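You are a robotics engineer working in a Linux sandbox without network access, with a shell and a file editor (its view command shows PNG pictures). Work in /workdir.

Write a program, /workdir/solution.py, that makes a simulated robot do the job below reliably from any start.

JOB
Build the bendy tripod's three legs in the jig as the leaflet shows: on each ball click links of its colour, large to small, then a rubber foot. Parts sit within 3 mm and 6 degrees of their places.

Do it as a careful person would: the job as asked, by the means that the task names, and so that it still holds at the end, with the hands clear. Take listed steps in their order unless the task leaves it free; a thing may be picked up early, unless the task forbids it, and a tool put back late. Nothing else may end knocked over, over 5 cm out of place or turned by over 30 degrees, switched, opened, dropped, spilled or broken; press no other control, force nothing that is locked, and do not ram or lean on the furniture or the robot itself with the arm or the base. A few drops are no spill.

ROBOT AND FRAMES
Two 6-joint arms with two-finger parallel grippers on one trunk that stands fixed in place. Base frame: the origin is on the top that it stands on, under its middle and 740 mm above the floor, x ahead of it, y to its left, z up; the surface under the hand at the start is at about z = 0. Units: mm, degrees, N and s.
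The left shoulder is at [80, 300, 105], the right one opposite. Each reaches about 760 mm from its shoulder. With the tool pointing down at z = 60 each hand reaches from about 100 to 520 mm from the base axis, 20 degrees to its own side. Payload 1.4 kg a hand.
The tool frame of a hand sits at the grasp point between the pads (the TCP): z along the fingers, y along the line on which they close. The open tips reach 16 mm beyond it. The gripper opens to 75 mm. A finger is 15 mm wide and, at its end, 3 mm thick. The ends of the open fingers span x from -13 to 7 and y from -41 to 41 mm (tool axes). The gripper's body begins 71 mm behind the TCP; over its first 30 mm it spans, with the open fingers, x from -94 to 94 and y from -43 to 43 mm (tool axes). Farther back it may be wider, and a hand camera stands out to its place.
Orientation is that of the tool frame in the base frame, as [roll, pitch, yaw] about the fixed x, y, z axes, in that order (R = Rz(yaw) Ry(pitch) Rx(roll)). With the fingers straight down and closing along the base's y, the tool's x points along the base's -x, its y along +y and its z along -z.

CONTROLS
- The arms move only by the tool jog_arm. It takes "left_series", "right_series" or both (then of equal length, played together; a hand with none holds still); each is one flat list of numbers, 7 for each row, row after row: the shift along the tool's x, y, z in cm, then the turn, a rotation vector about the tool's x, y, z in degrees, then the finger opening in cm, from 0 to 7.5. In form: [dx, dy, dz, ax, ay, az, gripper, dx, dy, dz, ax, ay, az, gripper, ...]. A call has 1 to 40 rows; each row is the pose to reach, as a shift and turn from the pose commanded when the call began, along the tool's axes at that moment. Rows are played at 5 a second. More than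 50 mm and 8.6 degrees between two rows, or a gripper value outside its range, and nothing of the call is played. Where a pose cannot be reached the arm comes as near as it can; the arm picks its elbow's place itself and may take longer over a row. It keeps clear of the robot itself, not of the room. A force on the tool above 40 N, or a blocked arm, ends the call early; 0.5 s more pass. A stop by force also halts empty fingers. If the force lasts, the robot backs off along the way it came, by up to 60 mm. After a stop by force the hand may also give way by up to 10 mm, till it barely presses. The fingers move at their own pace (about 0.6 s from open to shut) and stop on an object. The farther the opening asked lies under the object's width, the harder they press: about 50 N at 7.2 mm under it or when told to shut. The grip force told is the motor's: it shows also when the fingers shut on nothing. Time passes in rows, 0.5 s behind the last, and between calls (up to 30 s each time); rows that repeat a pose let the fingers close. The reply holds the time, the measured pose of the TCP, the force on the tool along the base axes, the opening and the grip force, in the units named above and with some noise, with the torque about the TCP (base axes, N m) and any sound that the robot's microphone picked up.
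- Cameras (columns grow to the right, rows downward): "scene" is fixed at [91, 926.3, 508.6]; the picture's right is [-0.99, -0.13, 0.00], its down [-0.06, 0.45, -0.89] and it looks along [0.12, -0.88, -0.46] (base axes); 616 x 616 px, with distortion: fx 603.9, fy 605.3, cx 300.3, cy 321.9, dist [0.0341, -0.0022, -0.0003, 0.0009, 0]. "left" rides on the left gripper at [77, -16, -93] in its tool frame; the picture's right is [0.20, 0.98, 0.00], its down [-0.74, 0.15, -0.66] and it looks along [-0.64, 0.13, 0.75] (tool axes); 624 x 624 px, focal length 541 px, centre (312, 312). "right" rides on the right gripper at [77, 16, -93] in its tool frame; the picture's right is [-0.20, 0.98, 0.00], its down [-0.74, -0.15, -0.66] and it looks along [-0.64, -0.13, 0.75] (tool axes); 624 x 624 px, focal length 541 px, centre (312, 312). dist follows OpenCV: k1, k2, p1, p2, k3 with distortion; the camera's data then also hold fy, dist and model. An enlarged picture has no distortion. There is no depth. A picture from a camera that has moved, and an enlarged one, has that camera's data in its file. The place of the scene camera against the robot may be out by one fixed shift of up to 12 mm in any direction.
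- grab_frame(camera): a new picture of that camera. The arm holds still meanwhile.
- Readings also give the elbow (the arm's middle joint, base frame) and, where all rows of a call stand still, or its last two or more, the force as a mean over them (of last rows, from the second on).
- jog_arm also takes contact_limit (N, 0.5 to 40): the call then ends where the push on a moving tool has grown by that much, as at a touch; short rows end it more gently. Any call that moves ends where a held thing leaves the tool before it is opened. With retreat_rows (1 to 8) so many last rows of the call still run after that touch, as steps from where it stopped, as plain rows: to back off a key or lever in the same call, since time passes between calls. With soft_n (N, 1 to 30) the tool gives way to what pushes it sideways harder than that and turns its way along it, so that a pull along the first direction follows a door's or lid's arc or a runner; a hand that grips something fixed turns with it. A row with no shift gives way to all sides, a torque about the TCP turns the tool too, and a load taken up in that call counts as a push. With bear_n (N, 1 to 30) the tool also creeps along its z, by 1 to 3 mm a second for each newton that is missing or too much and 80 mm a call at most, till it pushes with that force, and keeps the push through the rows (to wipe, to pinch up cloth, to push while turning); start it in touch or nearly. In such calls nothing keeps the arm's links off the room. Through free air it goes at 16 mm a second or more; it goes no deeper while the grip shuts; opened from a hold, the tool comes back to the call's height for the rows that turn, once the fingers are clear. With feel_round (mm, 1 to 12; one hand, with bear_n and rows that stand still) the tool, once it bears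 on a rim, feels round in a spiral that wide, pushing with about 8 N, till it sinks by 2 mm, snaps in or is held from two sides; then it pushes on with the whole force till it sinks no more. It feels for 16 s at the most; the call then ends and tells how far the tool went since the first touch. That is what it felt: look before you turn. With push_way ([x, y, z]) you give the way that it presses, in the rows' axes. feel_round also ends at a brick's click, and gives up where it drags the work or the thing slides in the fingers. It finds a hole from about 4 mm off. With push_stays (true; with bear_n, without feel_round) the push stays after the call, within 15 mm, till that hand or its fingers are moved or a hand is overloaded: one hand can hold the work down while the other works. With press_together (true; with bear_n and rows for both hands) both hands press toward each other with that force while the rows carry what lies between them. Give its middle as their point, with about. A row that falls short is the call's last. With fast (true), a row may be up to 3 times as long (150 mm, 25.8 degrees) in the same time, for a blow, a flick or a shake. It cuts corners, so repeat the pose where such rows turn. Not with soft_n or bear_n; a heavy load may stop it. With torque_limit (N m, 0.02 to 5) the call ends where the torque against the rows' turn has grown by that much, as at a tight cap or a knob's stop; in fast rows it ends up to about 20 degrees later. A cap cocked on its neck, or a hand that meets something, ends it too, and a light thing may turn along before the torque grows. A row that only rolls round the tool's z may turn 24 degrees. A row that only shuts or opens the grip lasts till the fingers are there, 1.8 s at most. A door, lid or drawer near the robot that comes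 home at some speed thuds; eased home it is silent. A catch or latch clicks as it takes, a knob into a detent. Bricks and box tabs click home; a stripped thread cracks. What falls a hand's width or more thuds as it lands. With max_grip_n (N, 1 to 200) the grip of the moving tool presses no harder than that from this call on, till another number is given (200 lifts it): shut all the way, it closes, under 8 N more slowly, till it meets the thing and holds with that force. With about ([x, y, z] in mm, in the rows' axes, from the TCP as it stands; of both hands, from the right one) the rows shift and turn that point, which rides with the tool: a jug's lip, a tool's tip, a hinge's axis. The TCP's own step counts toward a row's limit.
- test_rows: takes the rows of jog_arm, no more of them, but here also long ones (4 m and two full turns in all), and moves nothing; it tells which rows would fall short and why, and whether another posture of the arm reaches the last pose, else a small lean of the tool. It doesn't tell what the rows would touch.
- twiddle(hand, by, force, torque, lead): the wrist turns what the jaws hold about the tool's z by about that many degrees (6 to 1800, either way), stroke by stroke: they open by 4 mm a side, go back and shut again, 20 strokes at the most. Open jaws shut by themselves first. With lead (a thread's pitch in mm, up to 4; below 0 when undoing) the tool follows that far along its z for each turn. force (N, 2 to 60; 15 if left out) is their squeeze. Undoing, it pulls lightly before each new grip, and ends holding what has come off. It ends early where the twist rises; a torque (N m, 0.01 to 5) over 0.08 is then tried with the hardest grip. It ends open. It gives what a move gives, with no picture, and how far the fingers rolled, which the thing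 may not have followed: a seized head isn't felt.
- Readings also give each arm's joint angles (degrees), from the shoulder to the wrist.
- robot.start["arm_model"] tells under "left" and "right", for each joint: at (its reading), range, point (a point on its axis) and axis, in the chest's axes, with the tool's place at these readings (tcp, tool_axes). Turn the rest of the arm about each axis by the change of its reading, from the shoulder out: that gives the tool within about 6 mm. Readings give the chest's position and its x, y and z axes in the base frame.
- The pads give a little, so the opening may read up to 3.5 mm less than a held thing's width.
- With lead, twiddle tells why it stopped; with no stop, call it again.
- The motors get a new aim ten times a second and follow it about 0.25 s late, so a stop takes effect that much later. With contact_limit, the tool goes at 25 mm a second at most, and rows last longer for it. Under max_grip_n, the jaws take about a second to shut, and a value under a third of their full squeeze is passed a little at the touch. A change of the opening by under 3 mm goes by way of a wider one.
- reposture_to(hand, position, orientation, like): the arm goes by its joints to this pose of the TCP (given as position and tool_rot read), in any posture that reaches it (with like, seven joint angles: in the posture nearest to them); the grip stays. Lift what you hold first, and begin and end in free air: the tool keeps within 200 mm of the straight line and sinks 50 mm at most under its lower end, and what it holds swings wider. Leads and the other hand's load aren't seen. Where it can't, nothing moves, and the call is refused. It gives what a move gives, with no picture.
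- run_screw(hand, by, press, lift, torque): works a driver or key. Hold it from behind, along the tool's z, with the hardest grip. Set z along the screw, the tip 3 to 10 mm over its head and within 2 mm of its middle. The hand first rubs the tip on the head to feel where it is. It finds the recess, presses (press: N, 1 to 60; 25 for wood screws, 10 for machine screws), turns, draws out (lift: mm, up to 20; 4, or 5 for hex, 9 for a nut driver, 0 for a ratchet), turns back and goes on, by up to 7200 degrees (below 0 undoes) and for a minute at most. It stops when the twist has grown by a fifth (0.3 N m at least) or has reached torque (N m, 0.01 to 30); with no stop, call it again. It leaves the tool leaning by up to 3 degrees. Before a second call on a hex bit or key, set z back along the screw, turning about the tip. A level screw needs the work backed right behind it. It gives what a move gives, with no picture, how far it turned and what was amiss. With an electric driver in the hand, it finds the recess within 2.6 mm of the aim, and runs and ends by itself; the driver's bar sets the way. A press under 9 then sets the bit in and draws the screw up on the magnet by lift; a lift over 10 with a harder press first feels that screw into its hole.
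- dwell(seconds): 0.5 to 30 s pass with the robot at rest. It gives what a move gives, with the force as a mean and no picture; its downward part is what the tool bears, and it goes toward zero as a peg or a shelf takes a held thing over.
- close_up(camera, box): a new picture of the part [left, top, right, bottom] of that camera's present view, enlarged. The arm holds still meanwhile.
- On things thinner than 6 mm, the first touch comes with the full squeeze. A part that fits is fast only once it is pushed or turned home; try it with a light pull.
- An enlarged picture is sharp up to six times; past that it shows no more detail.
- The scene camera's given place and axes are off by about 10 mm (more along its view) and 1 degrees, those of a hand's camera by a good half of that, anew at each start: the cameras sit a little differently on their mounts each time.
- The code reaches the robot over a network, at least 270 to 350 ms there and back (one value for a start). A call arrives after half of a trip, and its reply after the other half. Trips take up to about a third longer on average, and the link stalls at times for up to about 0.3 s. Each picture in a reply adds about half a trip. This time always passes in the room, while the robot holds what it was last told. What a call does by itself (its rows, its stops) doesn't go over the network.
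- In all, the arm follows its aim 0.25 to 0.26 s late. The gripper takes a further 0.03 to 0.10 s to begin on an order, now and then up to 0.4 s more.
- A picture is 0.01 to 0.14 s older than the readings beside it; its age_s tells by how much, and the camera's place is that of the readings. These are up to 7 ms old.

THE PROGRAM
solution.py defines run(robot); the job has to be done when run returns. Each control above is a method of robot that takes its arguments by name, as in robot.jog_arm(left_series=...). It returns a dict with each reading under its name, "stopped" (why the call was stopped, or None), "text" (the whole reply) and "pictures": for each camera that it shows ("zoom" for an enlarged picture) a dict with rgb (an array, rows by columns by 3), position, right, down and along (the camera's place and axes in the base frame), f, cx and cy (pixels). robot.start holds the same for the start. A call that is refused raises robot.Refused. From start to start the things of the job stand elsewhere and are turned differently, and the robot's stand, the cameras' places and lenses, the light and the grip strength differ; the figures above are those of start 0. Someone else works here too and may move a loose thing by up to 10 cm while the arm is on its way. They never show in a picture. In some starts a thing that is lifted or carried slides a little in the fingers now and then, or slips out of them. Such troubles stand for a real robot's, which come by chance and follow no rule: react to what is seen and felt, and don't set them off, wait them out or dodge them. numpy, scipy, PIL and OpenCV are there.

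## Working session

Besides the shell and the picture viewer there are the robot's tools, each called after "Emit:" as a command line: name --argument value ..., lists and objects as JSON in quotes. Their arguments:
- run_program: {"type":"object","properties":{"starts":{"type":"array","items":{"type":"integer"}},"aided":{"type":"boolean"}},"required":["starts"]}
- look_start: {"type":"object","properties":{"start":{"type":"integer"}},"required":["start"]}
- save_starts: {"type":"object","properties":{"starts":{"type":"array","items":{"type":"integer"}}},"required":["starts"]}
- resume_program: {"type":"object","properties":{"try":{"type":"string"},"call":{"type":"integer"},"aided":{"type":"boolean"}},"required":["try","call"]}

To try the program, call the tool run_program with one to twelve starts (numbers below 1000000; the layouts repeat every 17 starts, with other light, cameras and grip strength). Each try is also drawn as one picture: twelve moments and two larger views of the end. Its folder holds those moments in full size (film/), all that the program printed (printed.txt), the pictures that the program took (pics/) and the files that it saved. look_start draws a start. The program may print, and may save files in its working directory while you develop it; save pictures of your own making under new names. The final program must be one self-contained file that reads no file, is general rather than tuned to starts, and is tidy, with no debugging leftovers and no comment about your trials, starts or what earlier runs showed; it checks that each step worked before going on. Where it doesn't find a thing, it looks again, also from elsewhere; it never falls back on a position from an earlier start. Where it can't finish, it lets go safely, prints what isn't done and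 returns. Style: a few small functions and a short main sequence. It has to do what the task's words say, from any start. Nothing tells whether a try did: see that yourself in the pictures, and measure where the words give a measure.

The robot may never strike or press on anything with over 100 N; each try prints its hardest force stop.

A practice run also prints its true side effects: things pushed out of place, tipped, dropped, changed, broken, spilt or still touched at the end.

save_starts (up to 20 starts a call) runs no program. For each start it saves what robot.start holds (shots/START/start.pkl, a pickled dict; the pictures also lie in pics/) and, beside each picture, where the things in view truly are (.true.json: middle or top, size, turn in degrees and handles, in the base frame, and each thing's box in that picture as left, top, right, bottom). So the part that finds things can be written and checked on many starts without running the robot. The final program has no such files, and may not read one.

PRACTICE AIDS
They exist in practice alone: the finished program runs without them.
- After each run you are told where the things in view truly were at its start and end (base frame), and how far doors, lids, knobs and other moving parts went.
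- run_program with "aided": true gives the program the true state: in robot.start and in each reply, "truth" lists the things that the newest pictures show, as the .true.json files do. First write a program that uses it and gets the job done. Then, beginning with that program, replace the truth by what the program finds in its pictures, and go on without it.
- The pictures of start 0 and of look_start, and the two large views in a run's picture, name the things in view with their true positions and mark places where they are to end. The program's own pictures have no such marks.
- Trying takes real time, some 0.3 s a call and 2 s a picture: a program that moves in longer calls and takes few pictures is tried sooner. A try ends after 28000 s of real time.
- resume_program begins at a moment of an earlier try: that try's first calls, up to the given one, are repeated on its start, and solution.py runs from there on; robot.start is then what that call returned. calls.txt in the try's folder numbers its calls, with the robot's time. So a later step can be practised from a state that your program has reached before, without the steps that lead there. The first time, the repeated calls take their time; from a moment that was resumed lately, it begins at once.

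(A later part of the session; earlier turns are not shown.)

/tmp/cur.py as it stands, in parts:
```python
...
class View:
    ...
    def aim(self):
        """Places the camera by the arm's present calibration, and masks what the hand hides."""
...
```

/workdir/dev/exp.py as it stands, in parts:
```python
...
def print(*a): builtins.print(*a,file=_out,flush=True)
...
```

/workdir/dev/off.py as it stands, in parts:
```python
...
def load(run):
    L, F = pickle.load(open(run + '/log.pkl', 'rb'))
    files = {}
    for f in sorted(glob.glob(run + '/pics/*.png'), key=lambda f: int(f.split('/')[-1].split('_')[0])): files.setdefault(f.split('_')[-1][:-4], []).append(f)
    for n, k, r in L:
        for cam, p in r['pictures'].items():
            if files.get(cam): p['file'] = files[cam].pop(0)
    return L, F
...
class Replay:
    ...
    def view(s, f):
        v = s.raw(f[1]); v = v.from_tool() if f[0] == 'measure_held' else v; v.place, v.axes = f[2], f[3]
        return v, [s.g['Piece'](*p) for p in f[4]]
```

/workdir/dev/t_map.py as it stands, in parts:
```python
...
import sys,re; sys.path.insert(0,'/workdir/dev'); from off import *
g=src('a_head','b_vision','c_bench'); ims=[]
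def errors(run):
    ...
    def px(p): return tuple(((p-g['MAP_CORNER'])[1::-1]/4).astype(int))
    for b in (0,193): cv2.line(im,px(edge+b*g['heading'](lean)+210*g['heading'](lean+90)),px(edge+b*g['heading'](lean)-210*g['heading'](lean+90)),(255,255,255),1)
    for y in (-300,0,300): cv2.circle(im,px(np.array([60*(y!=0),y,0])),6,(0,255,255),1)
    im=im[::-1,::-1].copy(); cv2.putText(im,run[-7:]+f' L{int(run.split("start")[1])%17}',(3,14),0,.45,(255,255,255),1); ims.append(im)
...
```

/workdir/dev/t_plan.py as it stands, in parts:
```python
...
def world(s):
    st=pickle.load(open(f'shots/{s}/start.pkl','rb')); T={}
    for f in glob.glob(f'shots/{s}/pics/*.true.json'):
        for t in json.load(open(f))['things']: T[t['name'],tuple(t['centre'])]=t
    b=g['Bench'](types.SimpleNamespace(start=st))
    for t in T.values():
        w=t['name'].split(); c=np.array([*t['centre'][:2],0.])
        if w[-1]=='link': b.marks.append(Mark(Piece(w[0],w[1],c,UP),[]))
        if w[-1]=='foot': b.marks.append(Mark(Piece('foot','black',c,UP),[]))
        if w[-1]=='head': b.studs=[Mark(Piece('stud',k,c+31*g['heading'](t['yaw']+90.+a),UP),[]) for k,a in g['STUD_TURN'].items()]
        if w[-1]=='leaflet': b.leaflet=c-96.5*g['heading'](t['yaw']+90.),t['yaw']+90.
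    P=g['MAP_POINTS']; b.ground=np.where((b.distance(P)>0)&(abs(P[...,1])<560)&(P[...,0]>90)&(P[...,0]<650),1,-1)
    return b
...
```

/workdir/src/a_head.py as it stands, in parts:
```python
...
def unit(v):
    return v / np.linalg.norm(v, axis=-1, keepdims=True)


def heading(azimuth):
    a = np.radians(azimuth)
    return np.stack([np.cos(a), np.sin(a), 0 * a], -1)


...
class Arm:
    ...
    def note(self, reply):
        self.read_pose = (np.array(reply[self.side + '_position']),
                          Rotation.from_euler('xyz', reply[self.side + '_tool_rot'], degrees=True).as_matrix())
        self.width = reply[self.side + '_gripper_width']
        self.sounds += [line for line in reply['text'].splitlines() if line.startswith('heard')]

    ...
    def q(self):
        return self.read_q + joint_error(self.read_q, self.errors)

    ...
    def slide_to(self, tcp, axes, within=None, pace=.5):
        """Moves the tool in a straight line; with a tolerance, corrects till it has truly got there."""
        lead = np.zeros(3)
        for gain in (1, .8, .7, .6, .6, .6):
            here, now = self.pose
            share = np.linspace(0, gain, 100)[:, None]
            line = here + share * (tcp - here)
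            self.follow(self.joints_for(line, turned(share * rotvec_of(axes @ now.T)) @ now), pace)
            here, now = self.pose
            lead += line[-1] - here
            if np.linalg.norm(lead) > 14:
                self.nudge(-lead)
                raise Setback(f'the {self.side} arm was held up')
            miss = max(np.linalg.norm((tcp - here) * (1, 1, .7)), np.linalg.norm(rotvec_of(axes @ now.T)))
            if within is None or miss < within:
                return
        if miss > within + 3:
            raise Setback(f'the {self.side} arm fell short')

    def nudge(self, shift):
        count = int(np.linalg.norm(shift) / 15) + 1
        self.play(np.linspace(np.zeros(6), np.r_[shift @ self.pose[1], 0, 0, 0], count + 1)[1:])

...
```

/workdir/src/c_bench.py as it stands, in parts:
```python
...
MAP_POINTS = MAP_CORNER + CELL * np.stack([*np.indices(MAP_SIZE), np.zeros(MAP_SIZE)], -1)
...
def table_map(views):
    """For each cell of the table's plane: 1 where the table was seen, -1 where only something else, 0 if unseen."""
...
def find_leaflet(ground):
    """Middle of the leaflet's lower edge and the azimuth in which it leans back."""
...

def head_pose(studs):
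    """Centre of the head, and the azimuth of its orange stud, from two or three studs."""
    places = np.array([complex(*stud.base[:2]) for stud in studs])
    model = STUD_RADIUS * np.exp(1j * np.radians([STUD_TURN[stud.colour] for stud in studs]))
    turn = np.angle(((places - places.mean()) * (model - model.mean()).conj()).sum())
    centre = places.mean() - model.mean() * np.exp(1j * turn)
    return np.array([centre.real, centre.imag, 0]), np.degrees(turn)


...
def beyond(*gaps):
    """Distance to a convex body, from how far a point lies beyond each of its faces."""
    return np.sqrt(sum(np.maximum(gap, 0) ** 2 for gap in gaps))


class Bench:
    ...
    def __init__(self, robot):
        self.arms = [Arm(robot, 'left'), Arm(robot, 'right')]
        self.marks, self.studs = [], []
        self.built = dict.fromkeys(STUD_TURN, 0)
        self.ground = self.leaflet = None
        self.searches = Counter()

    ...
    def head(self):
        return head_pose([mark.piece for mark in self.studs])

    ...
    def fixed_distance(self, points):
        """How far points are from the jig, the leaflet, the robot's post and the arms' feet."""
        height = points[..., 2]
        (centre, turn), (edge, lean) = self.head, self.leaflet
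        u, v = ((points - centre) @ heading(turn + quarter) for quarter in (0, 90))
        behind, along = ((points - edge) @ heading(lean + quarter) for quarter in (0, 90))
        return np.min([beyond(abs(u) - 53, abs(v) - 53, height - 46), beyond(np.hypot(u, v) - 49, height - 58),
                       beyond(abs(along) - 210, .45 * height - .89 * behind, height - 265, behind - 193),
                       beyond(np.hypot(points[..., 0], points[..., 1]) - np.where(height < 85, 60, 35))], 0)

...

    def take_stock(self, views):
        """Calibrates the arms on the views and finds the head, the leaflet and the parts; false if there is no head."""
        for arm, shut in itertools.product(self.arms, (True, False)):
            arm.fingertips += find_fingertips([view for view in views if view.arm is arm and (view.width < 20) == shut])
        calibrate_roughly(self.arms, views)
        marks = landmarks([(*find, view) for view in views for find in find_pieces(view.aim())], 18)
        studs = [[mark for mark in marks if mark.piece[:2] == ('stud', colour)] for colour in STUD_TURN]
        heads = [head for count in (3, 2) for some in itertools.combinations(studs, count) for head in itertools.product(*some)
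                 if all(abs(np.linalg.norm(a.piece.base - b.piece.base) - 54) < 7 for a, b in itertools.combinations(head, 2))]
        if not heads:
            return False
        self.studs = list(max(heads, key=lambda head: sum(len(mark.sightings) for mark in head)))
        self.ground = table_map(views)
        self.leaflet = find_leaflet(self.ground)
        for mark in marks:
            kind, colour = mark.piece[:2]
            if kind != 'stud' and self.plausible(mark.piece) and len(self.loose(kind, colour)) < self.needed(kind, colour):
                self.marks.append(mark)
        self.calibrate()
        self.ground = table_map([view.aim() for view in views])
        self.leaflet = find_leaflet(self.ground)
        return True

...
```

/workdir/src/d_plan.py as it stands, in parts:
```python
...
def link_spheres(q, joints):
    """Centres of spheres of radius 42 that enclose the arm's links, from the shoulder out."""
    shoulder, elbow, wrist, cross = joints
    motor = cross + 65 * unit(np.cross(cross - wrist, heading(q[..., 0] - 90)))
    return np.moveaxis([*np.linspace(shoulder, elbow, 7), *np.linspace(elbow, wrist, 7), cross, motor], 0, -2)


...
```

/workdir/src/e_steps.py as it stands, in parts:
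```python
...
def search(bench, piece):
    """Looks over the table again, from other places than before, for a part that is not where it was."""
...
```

View /workdir/pics/a.png

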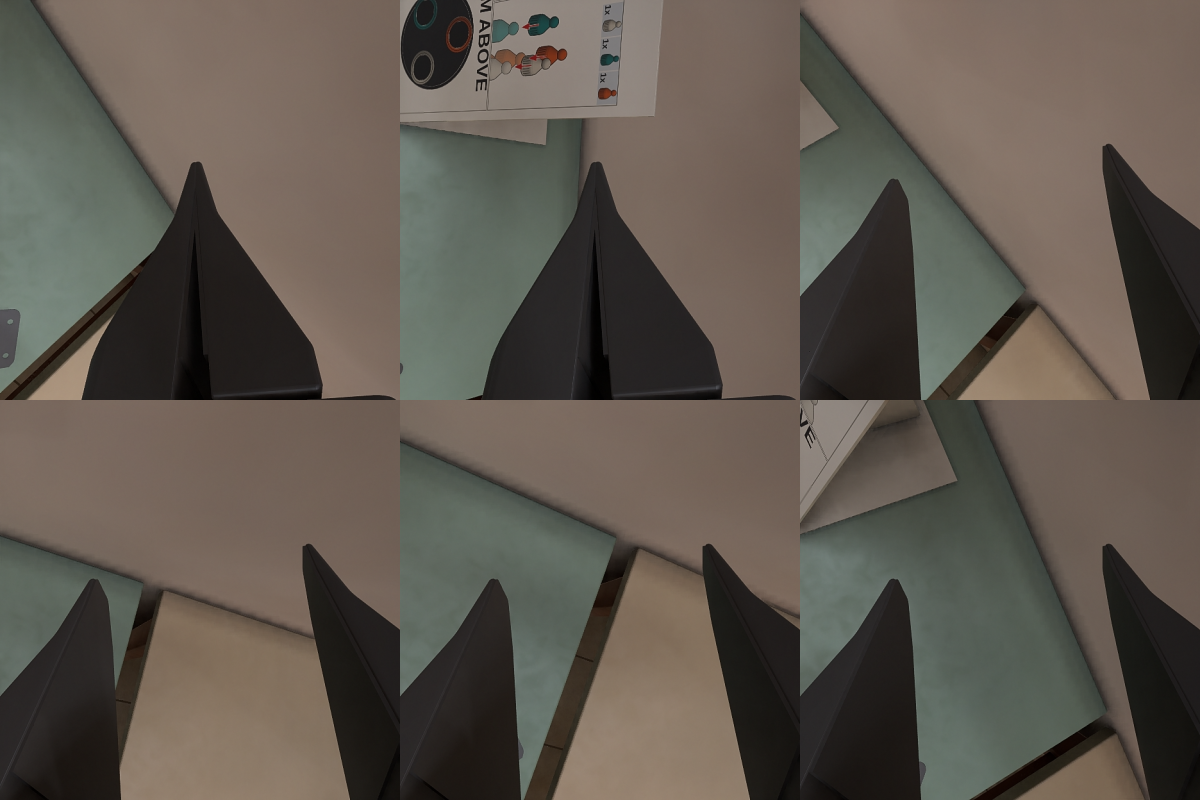

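```bash
cd /workdir; export OMP_NUM_THREADS=1; sed -n '/^209 PICK/,/^235 PICK/p' runs/025_start61/dbg.txt | grep -v " legs" | cut -c1-230; python3 - <<'E'
import sys; sys.path.insert(0,'/workdir/dev'); from off import *
L,F=load('runs/025_start61')
for i in range(218,238):
    n,k,r=L[i]
    if 'clock' in r: print(i,n,np.array(k.get('left_series',[0]*7)[-7:]),r['left_position'],r['left_gripper_width'],r['left_wrist_force'],r['stopped'],[l for l in r['text'].splitlines() if 'heard' in l])
E
for s in 62 63 64 65; do echo == $s; grep -E "SETBACK|found|DOWN|STAGED|PICK.*\] \[" runs/025_start$s/dbg.txt | cut -c1-170; done
```

```text
209 PICK large white link [199.7 254.    0. ]  left 17 clock 389.8
211   measure True [199.6 254.6   1.5] 0.89/1.00 [-3.4 -0.4]
213   measure True [199.6 255.1   0.7] 0.95/1.00 [-3.4  0.1]
218   held [ 0.5  0.2 21.3] tilt 16.7 side 0.4 0.97/1.00 w 31.4 world [179.3 253.1  71.8] [-0.4  0.5] ([182.0, 253.0, 99.0], 1)
218 CLICK white
219 STAGED SLIP large white link [265.1 -35.7 125.4]
223   held [-6.9  1.7 12. ] tilt -9.5 side -1.4 0.54/1.00 w 17.2 world [259.2 -54.9 110.7] [11.1 22.9] ([263.0, -47.0, 97.0], 1)
223   below 0.62/0.95 off [-0.6 -3.  38.4] [23.1 -9.5 -0.3]
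223 STAGED SLIP large white link [262.2 -41.3 108.2]
225    !! None ['heard: snap']
235   SETBACK in click_on the left arm was held up 
235 PICK medium orange link [ 235.  -412.6    0. ]  right 22 clock 454.7
219 jog_arm [ -3.  -29.8  -6.3  26.7  -5.2  67.9   0. ] [254.1, -34.7, 182.6] 31.4 [-1.4, 3.4, -1.9] None []
220 jog_arm [ 1.4  0.3  5.6 21.1  7.4 56.3  5. ] [259.0, -49.1, 125.9] 50.4 [-2.3, 3.5, -0.2] None []
221 jog_arm [0. 0. 0. 0. 0. 0. 0.] [259.7, -49.0, 125.7] 17.2 [0.2, -0.1, 0.3] None []
222 dwell [0 0 0 0 0 0 0] [259.7, -49.0, 125.7] 17.2 [1.7, 0.0, -0.5] None []
224 jog_arm [ 0.9 -0.4  1.3  3.6 24.7 -1.2  5. ] [258.6, -42.5, 112.5] 50.3 [-0.5, 1.4, -0.3] None []
225 jog_arm [0. 0. 0. 0. 0. 0. 0.] [261.1, -43.2, 116.4] 17.8 [-0.3, 0.9, 0.9] None ['heard: snap']
226 dwell [0 0 0 0 0 0 0] [261.1, -43.2, 116.4] 17.8 [0.6, 0.7, 1.7] None []
227 jog_arm [-0.2 -0.1  0.5  1.3  2.1 -0.3  0. ] [260.8, -43.7, 116.4] 17.8 [0.6, -1.3, 3.1] None []
228 dwell [0 0 0 0 0 0 0] [260.8, -43.6, 116.3] 17.8 [0.4, -0.7, 3.5] None []
229 jog_arm [-0.1 -0.1  0.4  1.2  1.8 -0.2  0. ] [260.7, -44.0, 116.4] 17.8 [1.8, -3.3, 6.4] None []
230 dwell [0 0 0 0 0 0 0] [260.5, -43.7, 116.1] 17.8 [0.5, -1.3, 4.7] None []
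231 jog_arm [ 0.6  0.3 -1.3  0.   0.   0.   0. ] [260.8, -43.1, 116.4] 17.8 [0.7, -0.2, 2.1] None []
232 dwell [0 0 0 0 0 0 0] [260.9, -43.2, 116.4] 17.8 [0.1, 0.0, 3.1] None []
233 jog_arm [0.  0.  0.  0.  0.  0.  4.3] [258.4, -39.5, 108.4] 42.9 [-0.5, 1.4, -0.5] None []
234 jog_arm [ 2.2  0.1 -7.2 -1.7 -0.8  0.3  4.3] [258.6, -37.6, 111.5] 42.9 [0.0, 0.5, 0.0] None []
235 jog_arm [-2.4 -0.2  6.8  0.   0.   0.   4.3] [250.8, -48.5, 75.4] 43.1 [1.1, -3.6, 16.5] None []
236 jog_arm [  9.3 -24.   -9.8  -5.2 -29.8 -39.5   4.3] [82.3, 136.0, 157.2] 43.3 [1.1, 1.1, 0.9] None ['heard: pop']
237 jog_arm [  17.6   17.4  -18.4  -52.7   -8.1 -101.9    4.3] [213.4, 405.6, 228.3] 43.3 [-0.2, -1.6, -3.0] None []
== 62
99 STAGED SLIP large white link [267.  218.5 143.9]
103   SETBACK in click_on the large white link slipped out 
132   found [(array([274.6, 225.7,   0. ]), array([0., 0., 1.]), np.float64(0.76))] others [('small white link', array([275.5, 145.7,   0. ]), np.float64(0.67))]
142 STAGED SLIP large white link [248.   87.6 143.9]
146   SETBACK in click_on the large white link slipped out 
204   found [] others [('small white link', array([274.9, 145.7,   0. ]), np.float64(0.67))]
260   found [] others [('small white link', array([274.9, 145.7,   0. ]), np.float64(0.67))]
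316   found [] others [('small white link', array([274.9, 145.7,   0. ]), np.float64(0.67))]
356 STAGED SLIP medium orange link [ 332.  -222.9  131.5]
360   SETBACK in click_on the medium orange link slipped out 
389   found [(array([ 323.1, -243.8,    0. ]), array([0., 0., 1.]), np.float64(0.86))] others [('small white link', array([275.9, 145. ,   0. ]), np.float64(0.67))]
459 STAGED SLIP small orange link [327.6 110.4 200.4]
463   SETBACK in click_on the small orange link slipped out 
492   found [(array([455.8, 162.4,  16. ]), array([ 0. , -1. , -0.2]), np.float64(0.7))] others [('small white link', array([275.7, 145.1,   0. ]), np.float64(0.67))]
== 63
130 STAGED SLIP large teal link [241.6 145.3 163. ]
134   SETBACK in click_on the large teal link slipped out 
163   found [(array([236.1, 153.4,   0. ]), array([0., 0., 1.]), np.float64(0.82))] others []
165   SETBACK in pick a part has been moved 
220   found [(array([328.8, 182.8,   0. ]), array([0., 0., 1.]), np.float64(0.86))] others [('small white link', array([277.2, 142.7,   0. ]), np.float64(0.59))]
229 STAGED SLIP medium orange link [294.6 101.5 169.8]
233   SETBACK in click_on the medium orange link slipped out 
262   found [(array([399.3,  85.2,  18.2]), array([ 0.4,  0.9, -0.2]), np.float64(0.76))] others [('small white link', array([275.1, 143.8,   0. ]), np.float64(0.59))]
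262 PICK medium orange link [399.3  85.2  18.2] [ 0.4  0.9 -0.2] left 45 clock 514.2
273 DOWN (array([164., 524.,   0.]), Approach(cost=np.float64(6.5817635436448265), azimuth=np.float64(148.91006558297198), away=array([-37.4,  22.6,  52.1]))) tilt -58.68
273 STAGED SLIP medium orange link [411.7 182.  100.5]
306   found [(array([447.8, 228.5,  18.2]), array([-0.3, -0.9, -0.2]), np.float64(0.77))] others [('small white link', array([275.5, 143.7,   0. ]), np.float64(0.59))]
315 STAGED SLIP medium white link [308.  -99.1  73. ]
319   SETBACK in pick the medium white link slipped out 
348   found [(array([316.9, -91.9,   0. ]), array([0., 0., 1.]), np.float64(0.79))] others [('small white link', array([275.4, 143.7,   0. ]), np.float64(0.59)), ('medium
== 64
62   SETBACK in pick a part has been moved 
133 STAGED SLIP large teal link [124.9  60.2  45.5]
137   SETBACK in pick the large teal link slipped out 
166   found [(array([79.7, 63.9, 20.7]), array([-0.6,  0.8, -0.2]), np.float64(0.8))] others []
166 PICK large teal link [79.7 63.9 20.7] [-0.6  0.8 -0.2] left 45 clock 312.0
175   SETBACK in pick the left arm was held up 
175 PICK large teal link [80.8 65.1 20.7] [-0.6  0.8 -0.2] left 45 clock 347.3
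186 DOWN (array([ 44., 548.,   0.]), Approach(cost=np.float64(6.581763543644812), azimuth=np.float64(12.612585002288242), away=array([42.7,  9.5, 52.1]))) tilt -57.489159
186 STAGED SLIP large teal link [ 40.5 140.9 140. ]
219   found [(array([17.7, 62.2, 20.7]), array([ 0.3,  0.9, -0.2]), np.float64(0.76))] others []
228 STAGED SLIP medium orange link [ 108.7 -100.    75. ]
232   SETBACK in pick the medium orange link slipped out 
261   found [(array([ 105.8, -110.1,    0. ]), array([0., 0., 1.]), np.float64(0.83))] others [('large teal link', array([17.7, 62.6, 20.7]), np.float64(0.8))]
380 STAGED SLIP rubber foot [258.  -34.8 241.2]
384   SETBACK in click_on the rubber foot slipped out 
413   found [(array([326.7, 315.7,   0. ]), array([0., 0., 1.]), 1.0), (array([229.2, 509.9,   0. ]), array([0., 0., 1.]), 1.0), (array([252.8, -37.5,   0. ]), array([0.,
== 65
103 STAGED SLIP large white link [296.3 306.2 133.2]
107   SETBACK in click_on the large white link slipped out 
136   found [(array([312.7, 306.9,   0. ]), array([0., 0., 1.]), np.float64(0.76))] others []
175 STAGED SLIP large teal link [264.3 134.9 146.1]
179   SETBACK in click_on the large teal link slipped out 
236   found [] others []
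292   found [] others [('small white link', array([277. , 191.8,   0. ]), np.float64(0.58))]
348   found [] others []
404   found [] others [('small white link', array([278.4, 195.5,   0. ]), np.float64(0.62))]
440 STAGED SLIP medium white link [397.8 216.9  38. ]
444   SETBACK in pick the medium white link slipped out 
473   found [(array([410.6, 211.4,   0. ]), array([0., 0., 1.]), np.float64(0.74))] others [('small white link', array([278.5, 195.8,   0. ]), np.float64(0.62))]
510 STAGED SLIP small orange link [275.6 528.3  54.3]
514   SETBACK in pick the small orange link slipped out 
543   found [(array([296.1, 520.3,   0. ]), array([0., 0., 1.]), np.float64(0.83))] others [('small white link', array([278.2, 196.5,   0. ]), np.float64(0.65))]
545   SETBACK in pick a part has been moved 
```

```bash
cd /workdir; export OMP_NUM_THREADS=1; python3 - <<'E'
import sys; sys.path.insert(0,'/workdir/dev'); from off import *
L,F=load('runs/025_start61'); print(L[234][2]['text'].splitlines()[-1]); print(L[234][2]['left_joint angles'])
L,F=load('runs/025_start64')
for i in range(168,176):
    n,k,r=L[i]
    if 'clock' in r: print(i,n,np.array(k.get('left_series',[0]*7)[-7:]),r['left_position'],r['left_gripper_width'],r['left_wrist_force'],r['text'].splitlines()[-1][:170])
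E
cat > /tmp/e.py <<'E'
import sys; sys.path.insert(0,'/workdir/dev'); from ed import *
sub('src/a_head.py','''        self.width = reply[self.side + '_gripper_width']
''','''        self.width, self.at_limit = reply[self.side + '_gripper_width'], 'out of reach' in reply['text']
''','''                self.nudge(-lead)
''','''                if not self.at_limit:
                    self.nudge(-lead)
''')
sub('src/c_bench.py','''def head_pose(''','''def find_wall(ground, lean):
    """The normal and the distance of the table's edge behind the leaflet, where a wall may rise."""
    normals = heading(lean + np.arange(-15, 16))
    depths = MAP_POINTS[cv2.erode((ground > 0).astype(np.uint8), np.ones((7, 7))) > 0] @ normals.T
    best = (depths > depths.max(0) - 12).sum(0).argmax()
    return normals[best], depths[:, best].max()


def head_pose(''',
'''        self.ground = self.leaflet = None
''','''        self.ground = self.leaflet = self.wall = None
''',
'''        """How far points are from the jig, the leaflet, the robot's post and the arms' feet."""
        height = points[..., 2]
        (centre, turn), (edge, lean) = self.head, self.leaflet
''','''        """How far points are from the jig, its brackets, the head, the leaflet, the wall and the robot's post."""
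        height = points[..., 2]
        (centre, turn), (edge, lean), (normal, depth) = self.head, self.leaflet, self.wall
''',
'''        return np.min([beyond(abs(u) - 53, abs(v) - 53, height - 46), beyond(np.hypot(u, v) - 49, height - 58),
                       beyond(abs(along) - 210, .45 * height - .89 * behind, height - 265, behind - 193),
''','''        return np.min([beyond(abs(u) - 53, abs(v) - 53, height - 46), beyond(abs(u) - 12, abs(v) - 73, height - 4),
                       beyond(np.hypot(u, v) - 49, height - 58),
                       beyond(abs(along) - 210, .45 * height - .89 * behind, height - 265, behind - 193),
                       beyond(depth - points @ normal),
''',
'''        self.ground = table_map(views)
        self.leaflet = find_leaflet(self.ground)
''','''        self.map_table(views)
''','''        self.ground = table_map([view.aim() for view in views])
        self.leaflet = find_leaflet(self.ground)
''','''        self.map_table(views)
''','''    def take_stock(''','''    def map_table(self, views):
        self.ground = table_map([view.aim() for view in views])
        self.leaflet = find_leaflet(self.ground)
        self.wall = find_wall(self.ground, self.leaflet[1])

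    def take_stock(''')
sub('dev/t_plan.py','''    P=g['MAP_POINTS'];''','''    n=g['heading'](b.head[1]); b.wall=n,b.head[0]@n+420
    P=g['MAP_POINTS'];''')
sub('dev/t_map.py','''    for y in (-300''','''    n,d=g['find_wall'](G,lean); t=np.cross(n,g['UP']); cv2.line(im,px(n*d+900*t),px(n*d-900*t),(255,0,0),1); print(run,g['azimuth_of'](n),d.round())
    for y in (-300''')
E
python3 /tmp/e.py; python3 dev/t_map.py 4 runs/024_start5[1-4] runs/025_start{59,60,66} runs/020_start2[0789] runs/019_start15
```

```text
chest axes: [[1.0, 0.0, 0.0], [0.0, 1.0, 0.0], [0.0, 0.0, 1.0]]
[65.2, 37.6, 0.0, 58.3, 87.7, 91.2, -53.4]
168 jog_arm [ 18.6  -9.7   2.2   8.6 -18.6  10.    5. ] [49.1, 117.0, 80.3] 50.1 [-1.9, -0.8, 2.1] chest axes: [[1.0, 0.0, 0.0], [0.0, 1.0, 0.0], [0.0, 0.0, 1.0]]
170 jog_arm [ 0.3  0.3  4.5 -0.  -0.1  0.4  5. ] [53.6, 87.9, 48.4] 50.1 [-6.0, 0.5, 0.5] chest axes: [[1.0, 0.0, 0.0], [0.0, 1.0, 0.0], [0.0, 0.0, 1.0]]
171 jog_arm [ 0.1  0.5  0.1 -1.6 -0.3  0.8  5. ] [53.6, 88.0, 48.2] 50.1 [-2.1, -0.2, 2.4] chest axes: [[1.0, 0.0, 0.0], [0.0, 1.0, 0.0], [0.0, 0.0, 1.0]]
172 jog_arm [ 0.   0.4  0.1 -1.3 -0.3  0.7  5. ] [53.6, 88.0, 48.2] 50.1 [-3.8, 1.3, 3.7] chest axes: [[1.0, 0.0, 0.0], [0.0, 1.0, 0.0], [0.0, 0.0, 1.0]]
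173 jog_arm [-0.1 -1.5 -0.4  0.   0.   0.   5. ] [45.5, 89.1, 46.1] 50.1 [-0.6, -0.7, 0.8] chest axes: [[1.0, 0.0, 0.0], [0.0, 1.0, 0.0], [0.0, 0.0, 1.0]]
174 jog_arm [-0.6  1.1 -4.9 -0.3  0.  -0.6  5. ] [46.6, 119.8, 85.6] 50.1 [0.0, -1.5, -1.1] chest axes: [[1.0, 0.0, 0.0], [0.0, 1.0, 0.0], [0.0, 0.0, 1.0]]
runs/024_start51 0.0 696.0
runs/024_start52 1.0 710.0
runs/024_start53 -1.0 715.0
runs/024_start54 0.0 660.0
runs/025_start59 0.0 704.0
runs/025_start60 0.0 656.0
runs/025_start66 -45.0 557.0
runs/020_start20 0.0 664.0
runs/020_start27 0.0 704.0
runs/020_start28 0.0 700.0
runs/020_start29 0.0 708.0
runs/019_start15 -45.0 560.0
```

View /workdir/pics/a.png

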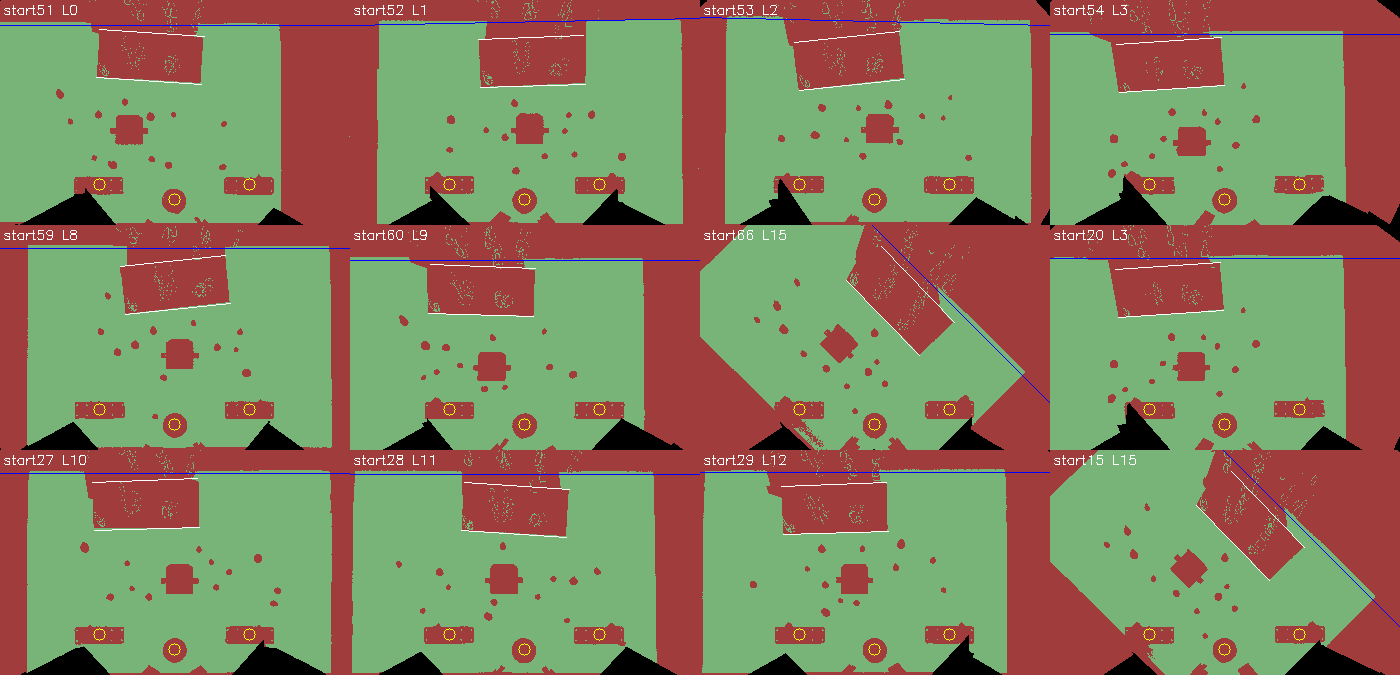

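```bash
cd /workdir; export OMP_NUM_THREADS=1; python3 - <<'E'
import sys; sys.path.insert(0,'/workdir/dev'); from off import *
import glob,re,collections
g=src('a_head','b_vision','c_bench','d_plan')
kinds=collections.Counter()
for run in sorted(glob.glob('runs/0[12]*_start*')):
    try: L,F=pickle.load(open(run+'/log.pkl','rb'))
    except Exception: continue
    for i,(n,k,r) in enumerate(L):
        for l in r['text'].splitlines():
            if re.search('leant|hardest|touch|brush',l) and 'so far' not in l: print(run,i,l[:120])
            if not re.match(r'(clock|left_|right_|chest)',l): kinds[re.sub(r'[-\d.]+','#',l)[:70]]+=1
for k,c in kinds.most_common(30): print(c,k)
L,F=load('runs/025_start61'); print(L[234][2]['text'][-700:]); L,F=load('runs/025_start64'); print([l for l in L[172][2]['text'].splitlines() if 'reach' in l])
E
grep -n "motor" dev/*.py | head
```

```text
runs/025_start66 350 the right forearm leant on something, up to 45 N
runs/025_start66 352 the right forearm leant on something, up to 44 N
runs/025_start66 353 the right forearm leant on something, up to 6 N
runs/025_start66 354 the right forearm leant on something, up to 48 N
runs/025_start66 356 the right forearm leant on something, up to 44 N
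10128 left joints allow a turn about the tool's z of: [#, #]
5881 taken
5805 right joints allow a turn about the tool's z of: [#, #]
464 heard: snap
56 left hand out of reach, approached as far as the arm can: row # (row #
32 heard: thud
10 hardest press of base, trunk or arm so far: # N
10 stops so far: #
9 heard: thud, thud
5 the right forearm leant on something, up to # N
4 stopped in row # (right hand): the arm was blocked (forearm on somethi
2 right hand out of reach, approached as far as the arm can: row # (row 
2 stopped in row # (left hand): the held thing left the tool; the comman
1 heard: pop
.1
left_joint angles: [65.2, 37.6, 0.0, 58.3, 87.7, 91.2, -53.4]
left_elbow: [136.6, 134.5, 312.7]
left hand out of reach, approached as far as the arm can: row 1 (row 1: joint 4 at its end (1 is at the shoulder); short by 9.0 mm and 0.0 degrees)
right_position: [213.5, -405.8, 228.7]
right_tool_rot: [179.3, 26.4, 144.1]
right_wrist_force: [0.0, 0.1, 0.6]
right_torque: [0.01, -0.01, 0.0]
right_gripper_width: 42.5
right_gripper_force: 0.1
right_joint angles: [-35.1, -27.2, 0.0, 101.6, 79.2, 89.6, 0.7]
right_elbow: [-21.6, -239.7, 339.4]
left joints allow a turn about the tool's z of: [60.0, 0.0]
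chest position: [-0.2, 0.0, 105.0]
chest axes: [[1.0, 0.0, 0.0], [0.0, 1.0, 0.0], [0.0, 0.0, 1.0]]
["left hand out of reach, approached as far as the arm can: row 1 (row 1: the arm would meet the robot's body; short by 4.0 mm and 2.0 degrees)"]
```

```bash
cd /workdir; export OMP_NUM_THREADS=1; cat > /tmp/e.py <<'E'
import sys; sys.path.insert(0,'/workdir/dev'); from ed import *
sub('src/d_plan.py','motor = cross + 65 * unit(np.cross(cross - wrist, heading(q[..., 0] - 90)))','motor = cross + 50 * unit(np.cross(cross - wrist, heading(q[..., 0] + 90)))')
E
python3 /tmp/e.py; (python3 dev/t_plan.py 0 1 2 3 4 5 6 7 > /tmp/p1.txt 2>&1 & python3 dev/t_plan.py 15 9 10 11 12 13 14 8 > /tmp/p2.txt 2>&1; wait); cat /tmp/p1.txt /tmp/p2.txt | cut -c1-400
```

```text
0 66 s 12 lo L0 38:6.7 v0/7 >-15:0.6 v1/9 |lt R32 30:0.4 v0/30 RELAY[236.  -4.]t32:0.0 v0/48 |fb L0 38:0.6 v1/19 RELAY[356. 356.]t0:0.0 v0/21 
1 67 s 12 
2 73 s 12 
3 69 s 13 fb L0 38:0.6 v1/22 RELAY[308. 452.]t0:0.0 v0/26 |fb L-12 15:0.2 v1/25 RELAY[260. 524.]t-12:0.6 v0/36 
4 71 s 13 fb L-32 38:3.3 v1/24 RELAY[332. 308.]t-32:2.5 v0/28 
5 66 s 12 
6 61 s 10 
7 71 s 12 st R0 -75:5.3 v1/16 RELAY[140. -52.]t0:0.0 v2/22 
15 58 s 12 
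9 58 s 9 
10 65 s 11 
11 54 s 10 
12 72 s 11 
13 60 s 12 
14 60 s 11 
8 62 s 11 
```

```bash
cd /workdir && ls . src dev runs | head -120 && wc -l src/*.py && cat dev/all.sh dev/mk.sh
```

```text
.:
__pycache__
dev
kin0.py
lay.py
pics
runs
shots
solution.py
src
start0

dev:
all.sh
ba.py
base.py
cal.py
col.py
drop.py
e1.py
e2.py
e3.py
e4.py
e5.py
e6.py
e7.py
e8.py
ed.py
exp.py
fing.py
held.py
hook.py
jm.py
jm2.py
mk.sh
mont.py
off.py
ov.py
prof.py
stats.py
survey_only.py
t.py
t_ba.py
t_fallen.py
t_held.py
t_jog.py
t_lying.py
t_map.py
t_model.py
t_plan.py
t_pnp.py
t_probe.py
t_probe2.py
t_probe3.py
t_probe4.py
t_probe5.py
t_probe6.py
t_seat.py
t_stock.py
t_survey.py
t_tone.py
t_why.py
t_wide.py
vis.py

runs:
002_start9
003_start9
004_start9
005_start5
006_start15
007_start1
007_start12
008_start1
009_start1
010_start1
011_start0
011_start14
011_start15
011_start3
011_start5
011_start7
012_start15
013_start0
013_start14
013_start3
013_start7
014_start1
015_start4
016_start1
017_start0
017_start1
017_start15
017_start2
017_start4
017_start7
018_start1
018_start2
019_start0
019_start15
019_start2
019_start7
020_start20
020_start27
020_start28
020_start29
021_start22
021_start23
021_start25
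021_start26
021_start30
021_start31
021_start33
021_start38
022_start40
022_start41
022_start42
022_start43
022_start44
  331 src/a_head.py
  302 src/b_vision.py
  280 src/c_bench.py
  201 src/d_plan.py
  290 src/e_steps.py
 1404 total
cd /workdir; sh dev/mk.sh src/[a-z]_*.py dev/hook.py
cd /workdir; cat "$@" > solution.py; python3 -m py_compile solution.py
```

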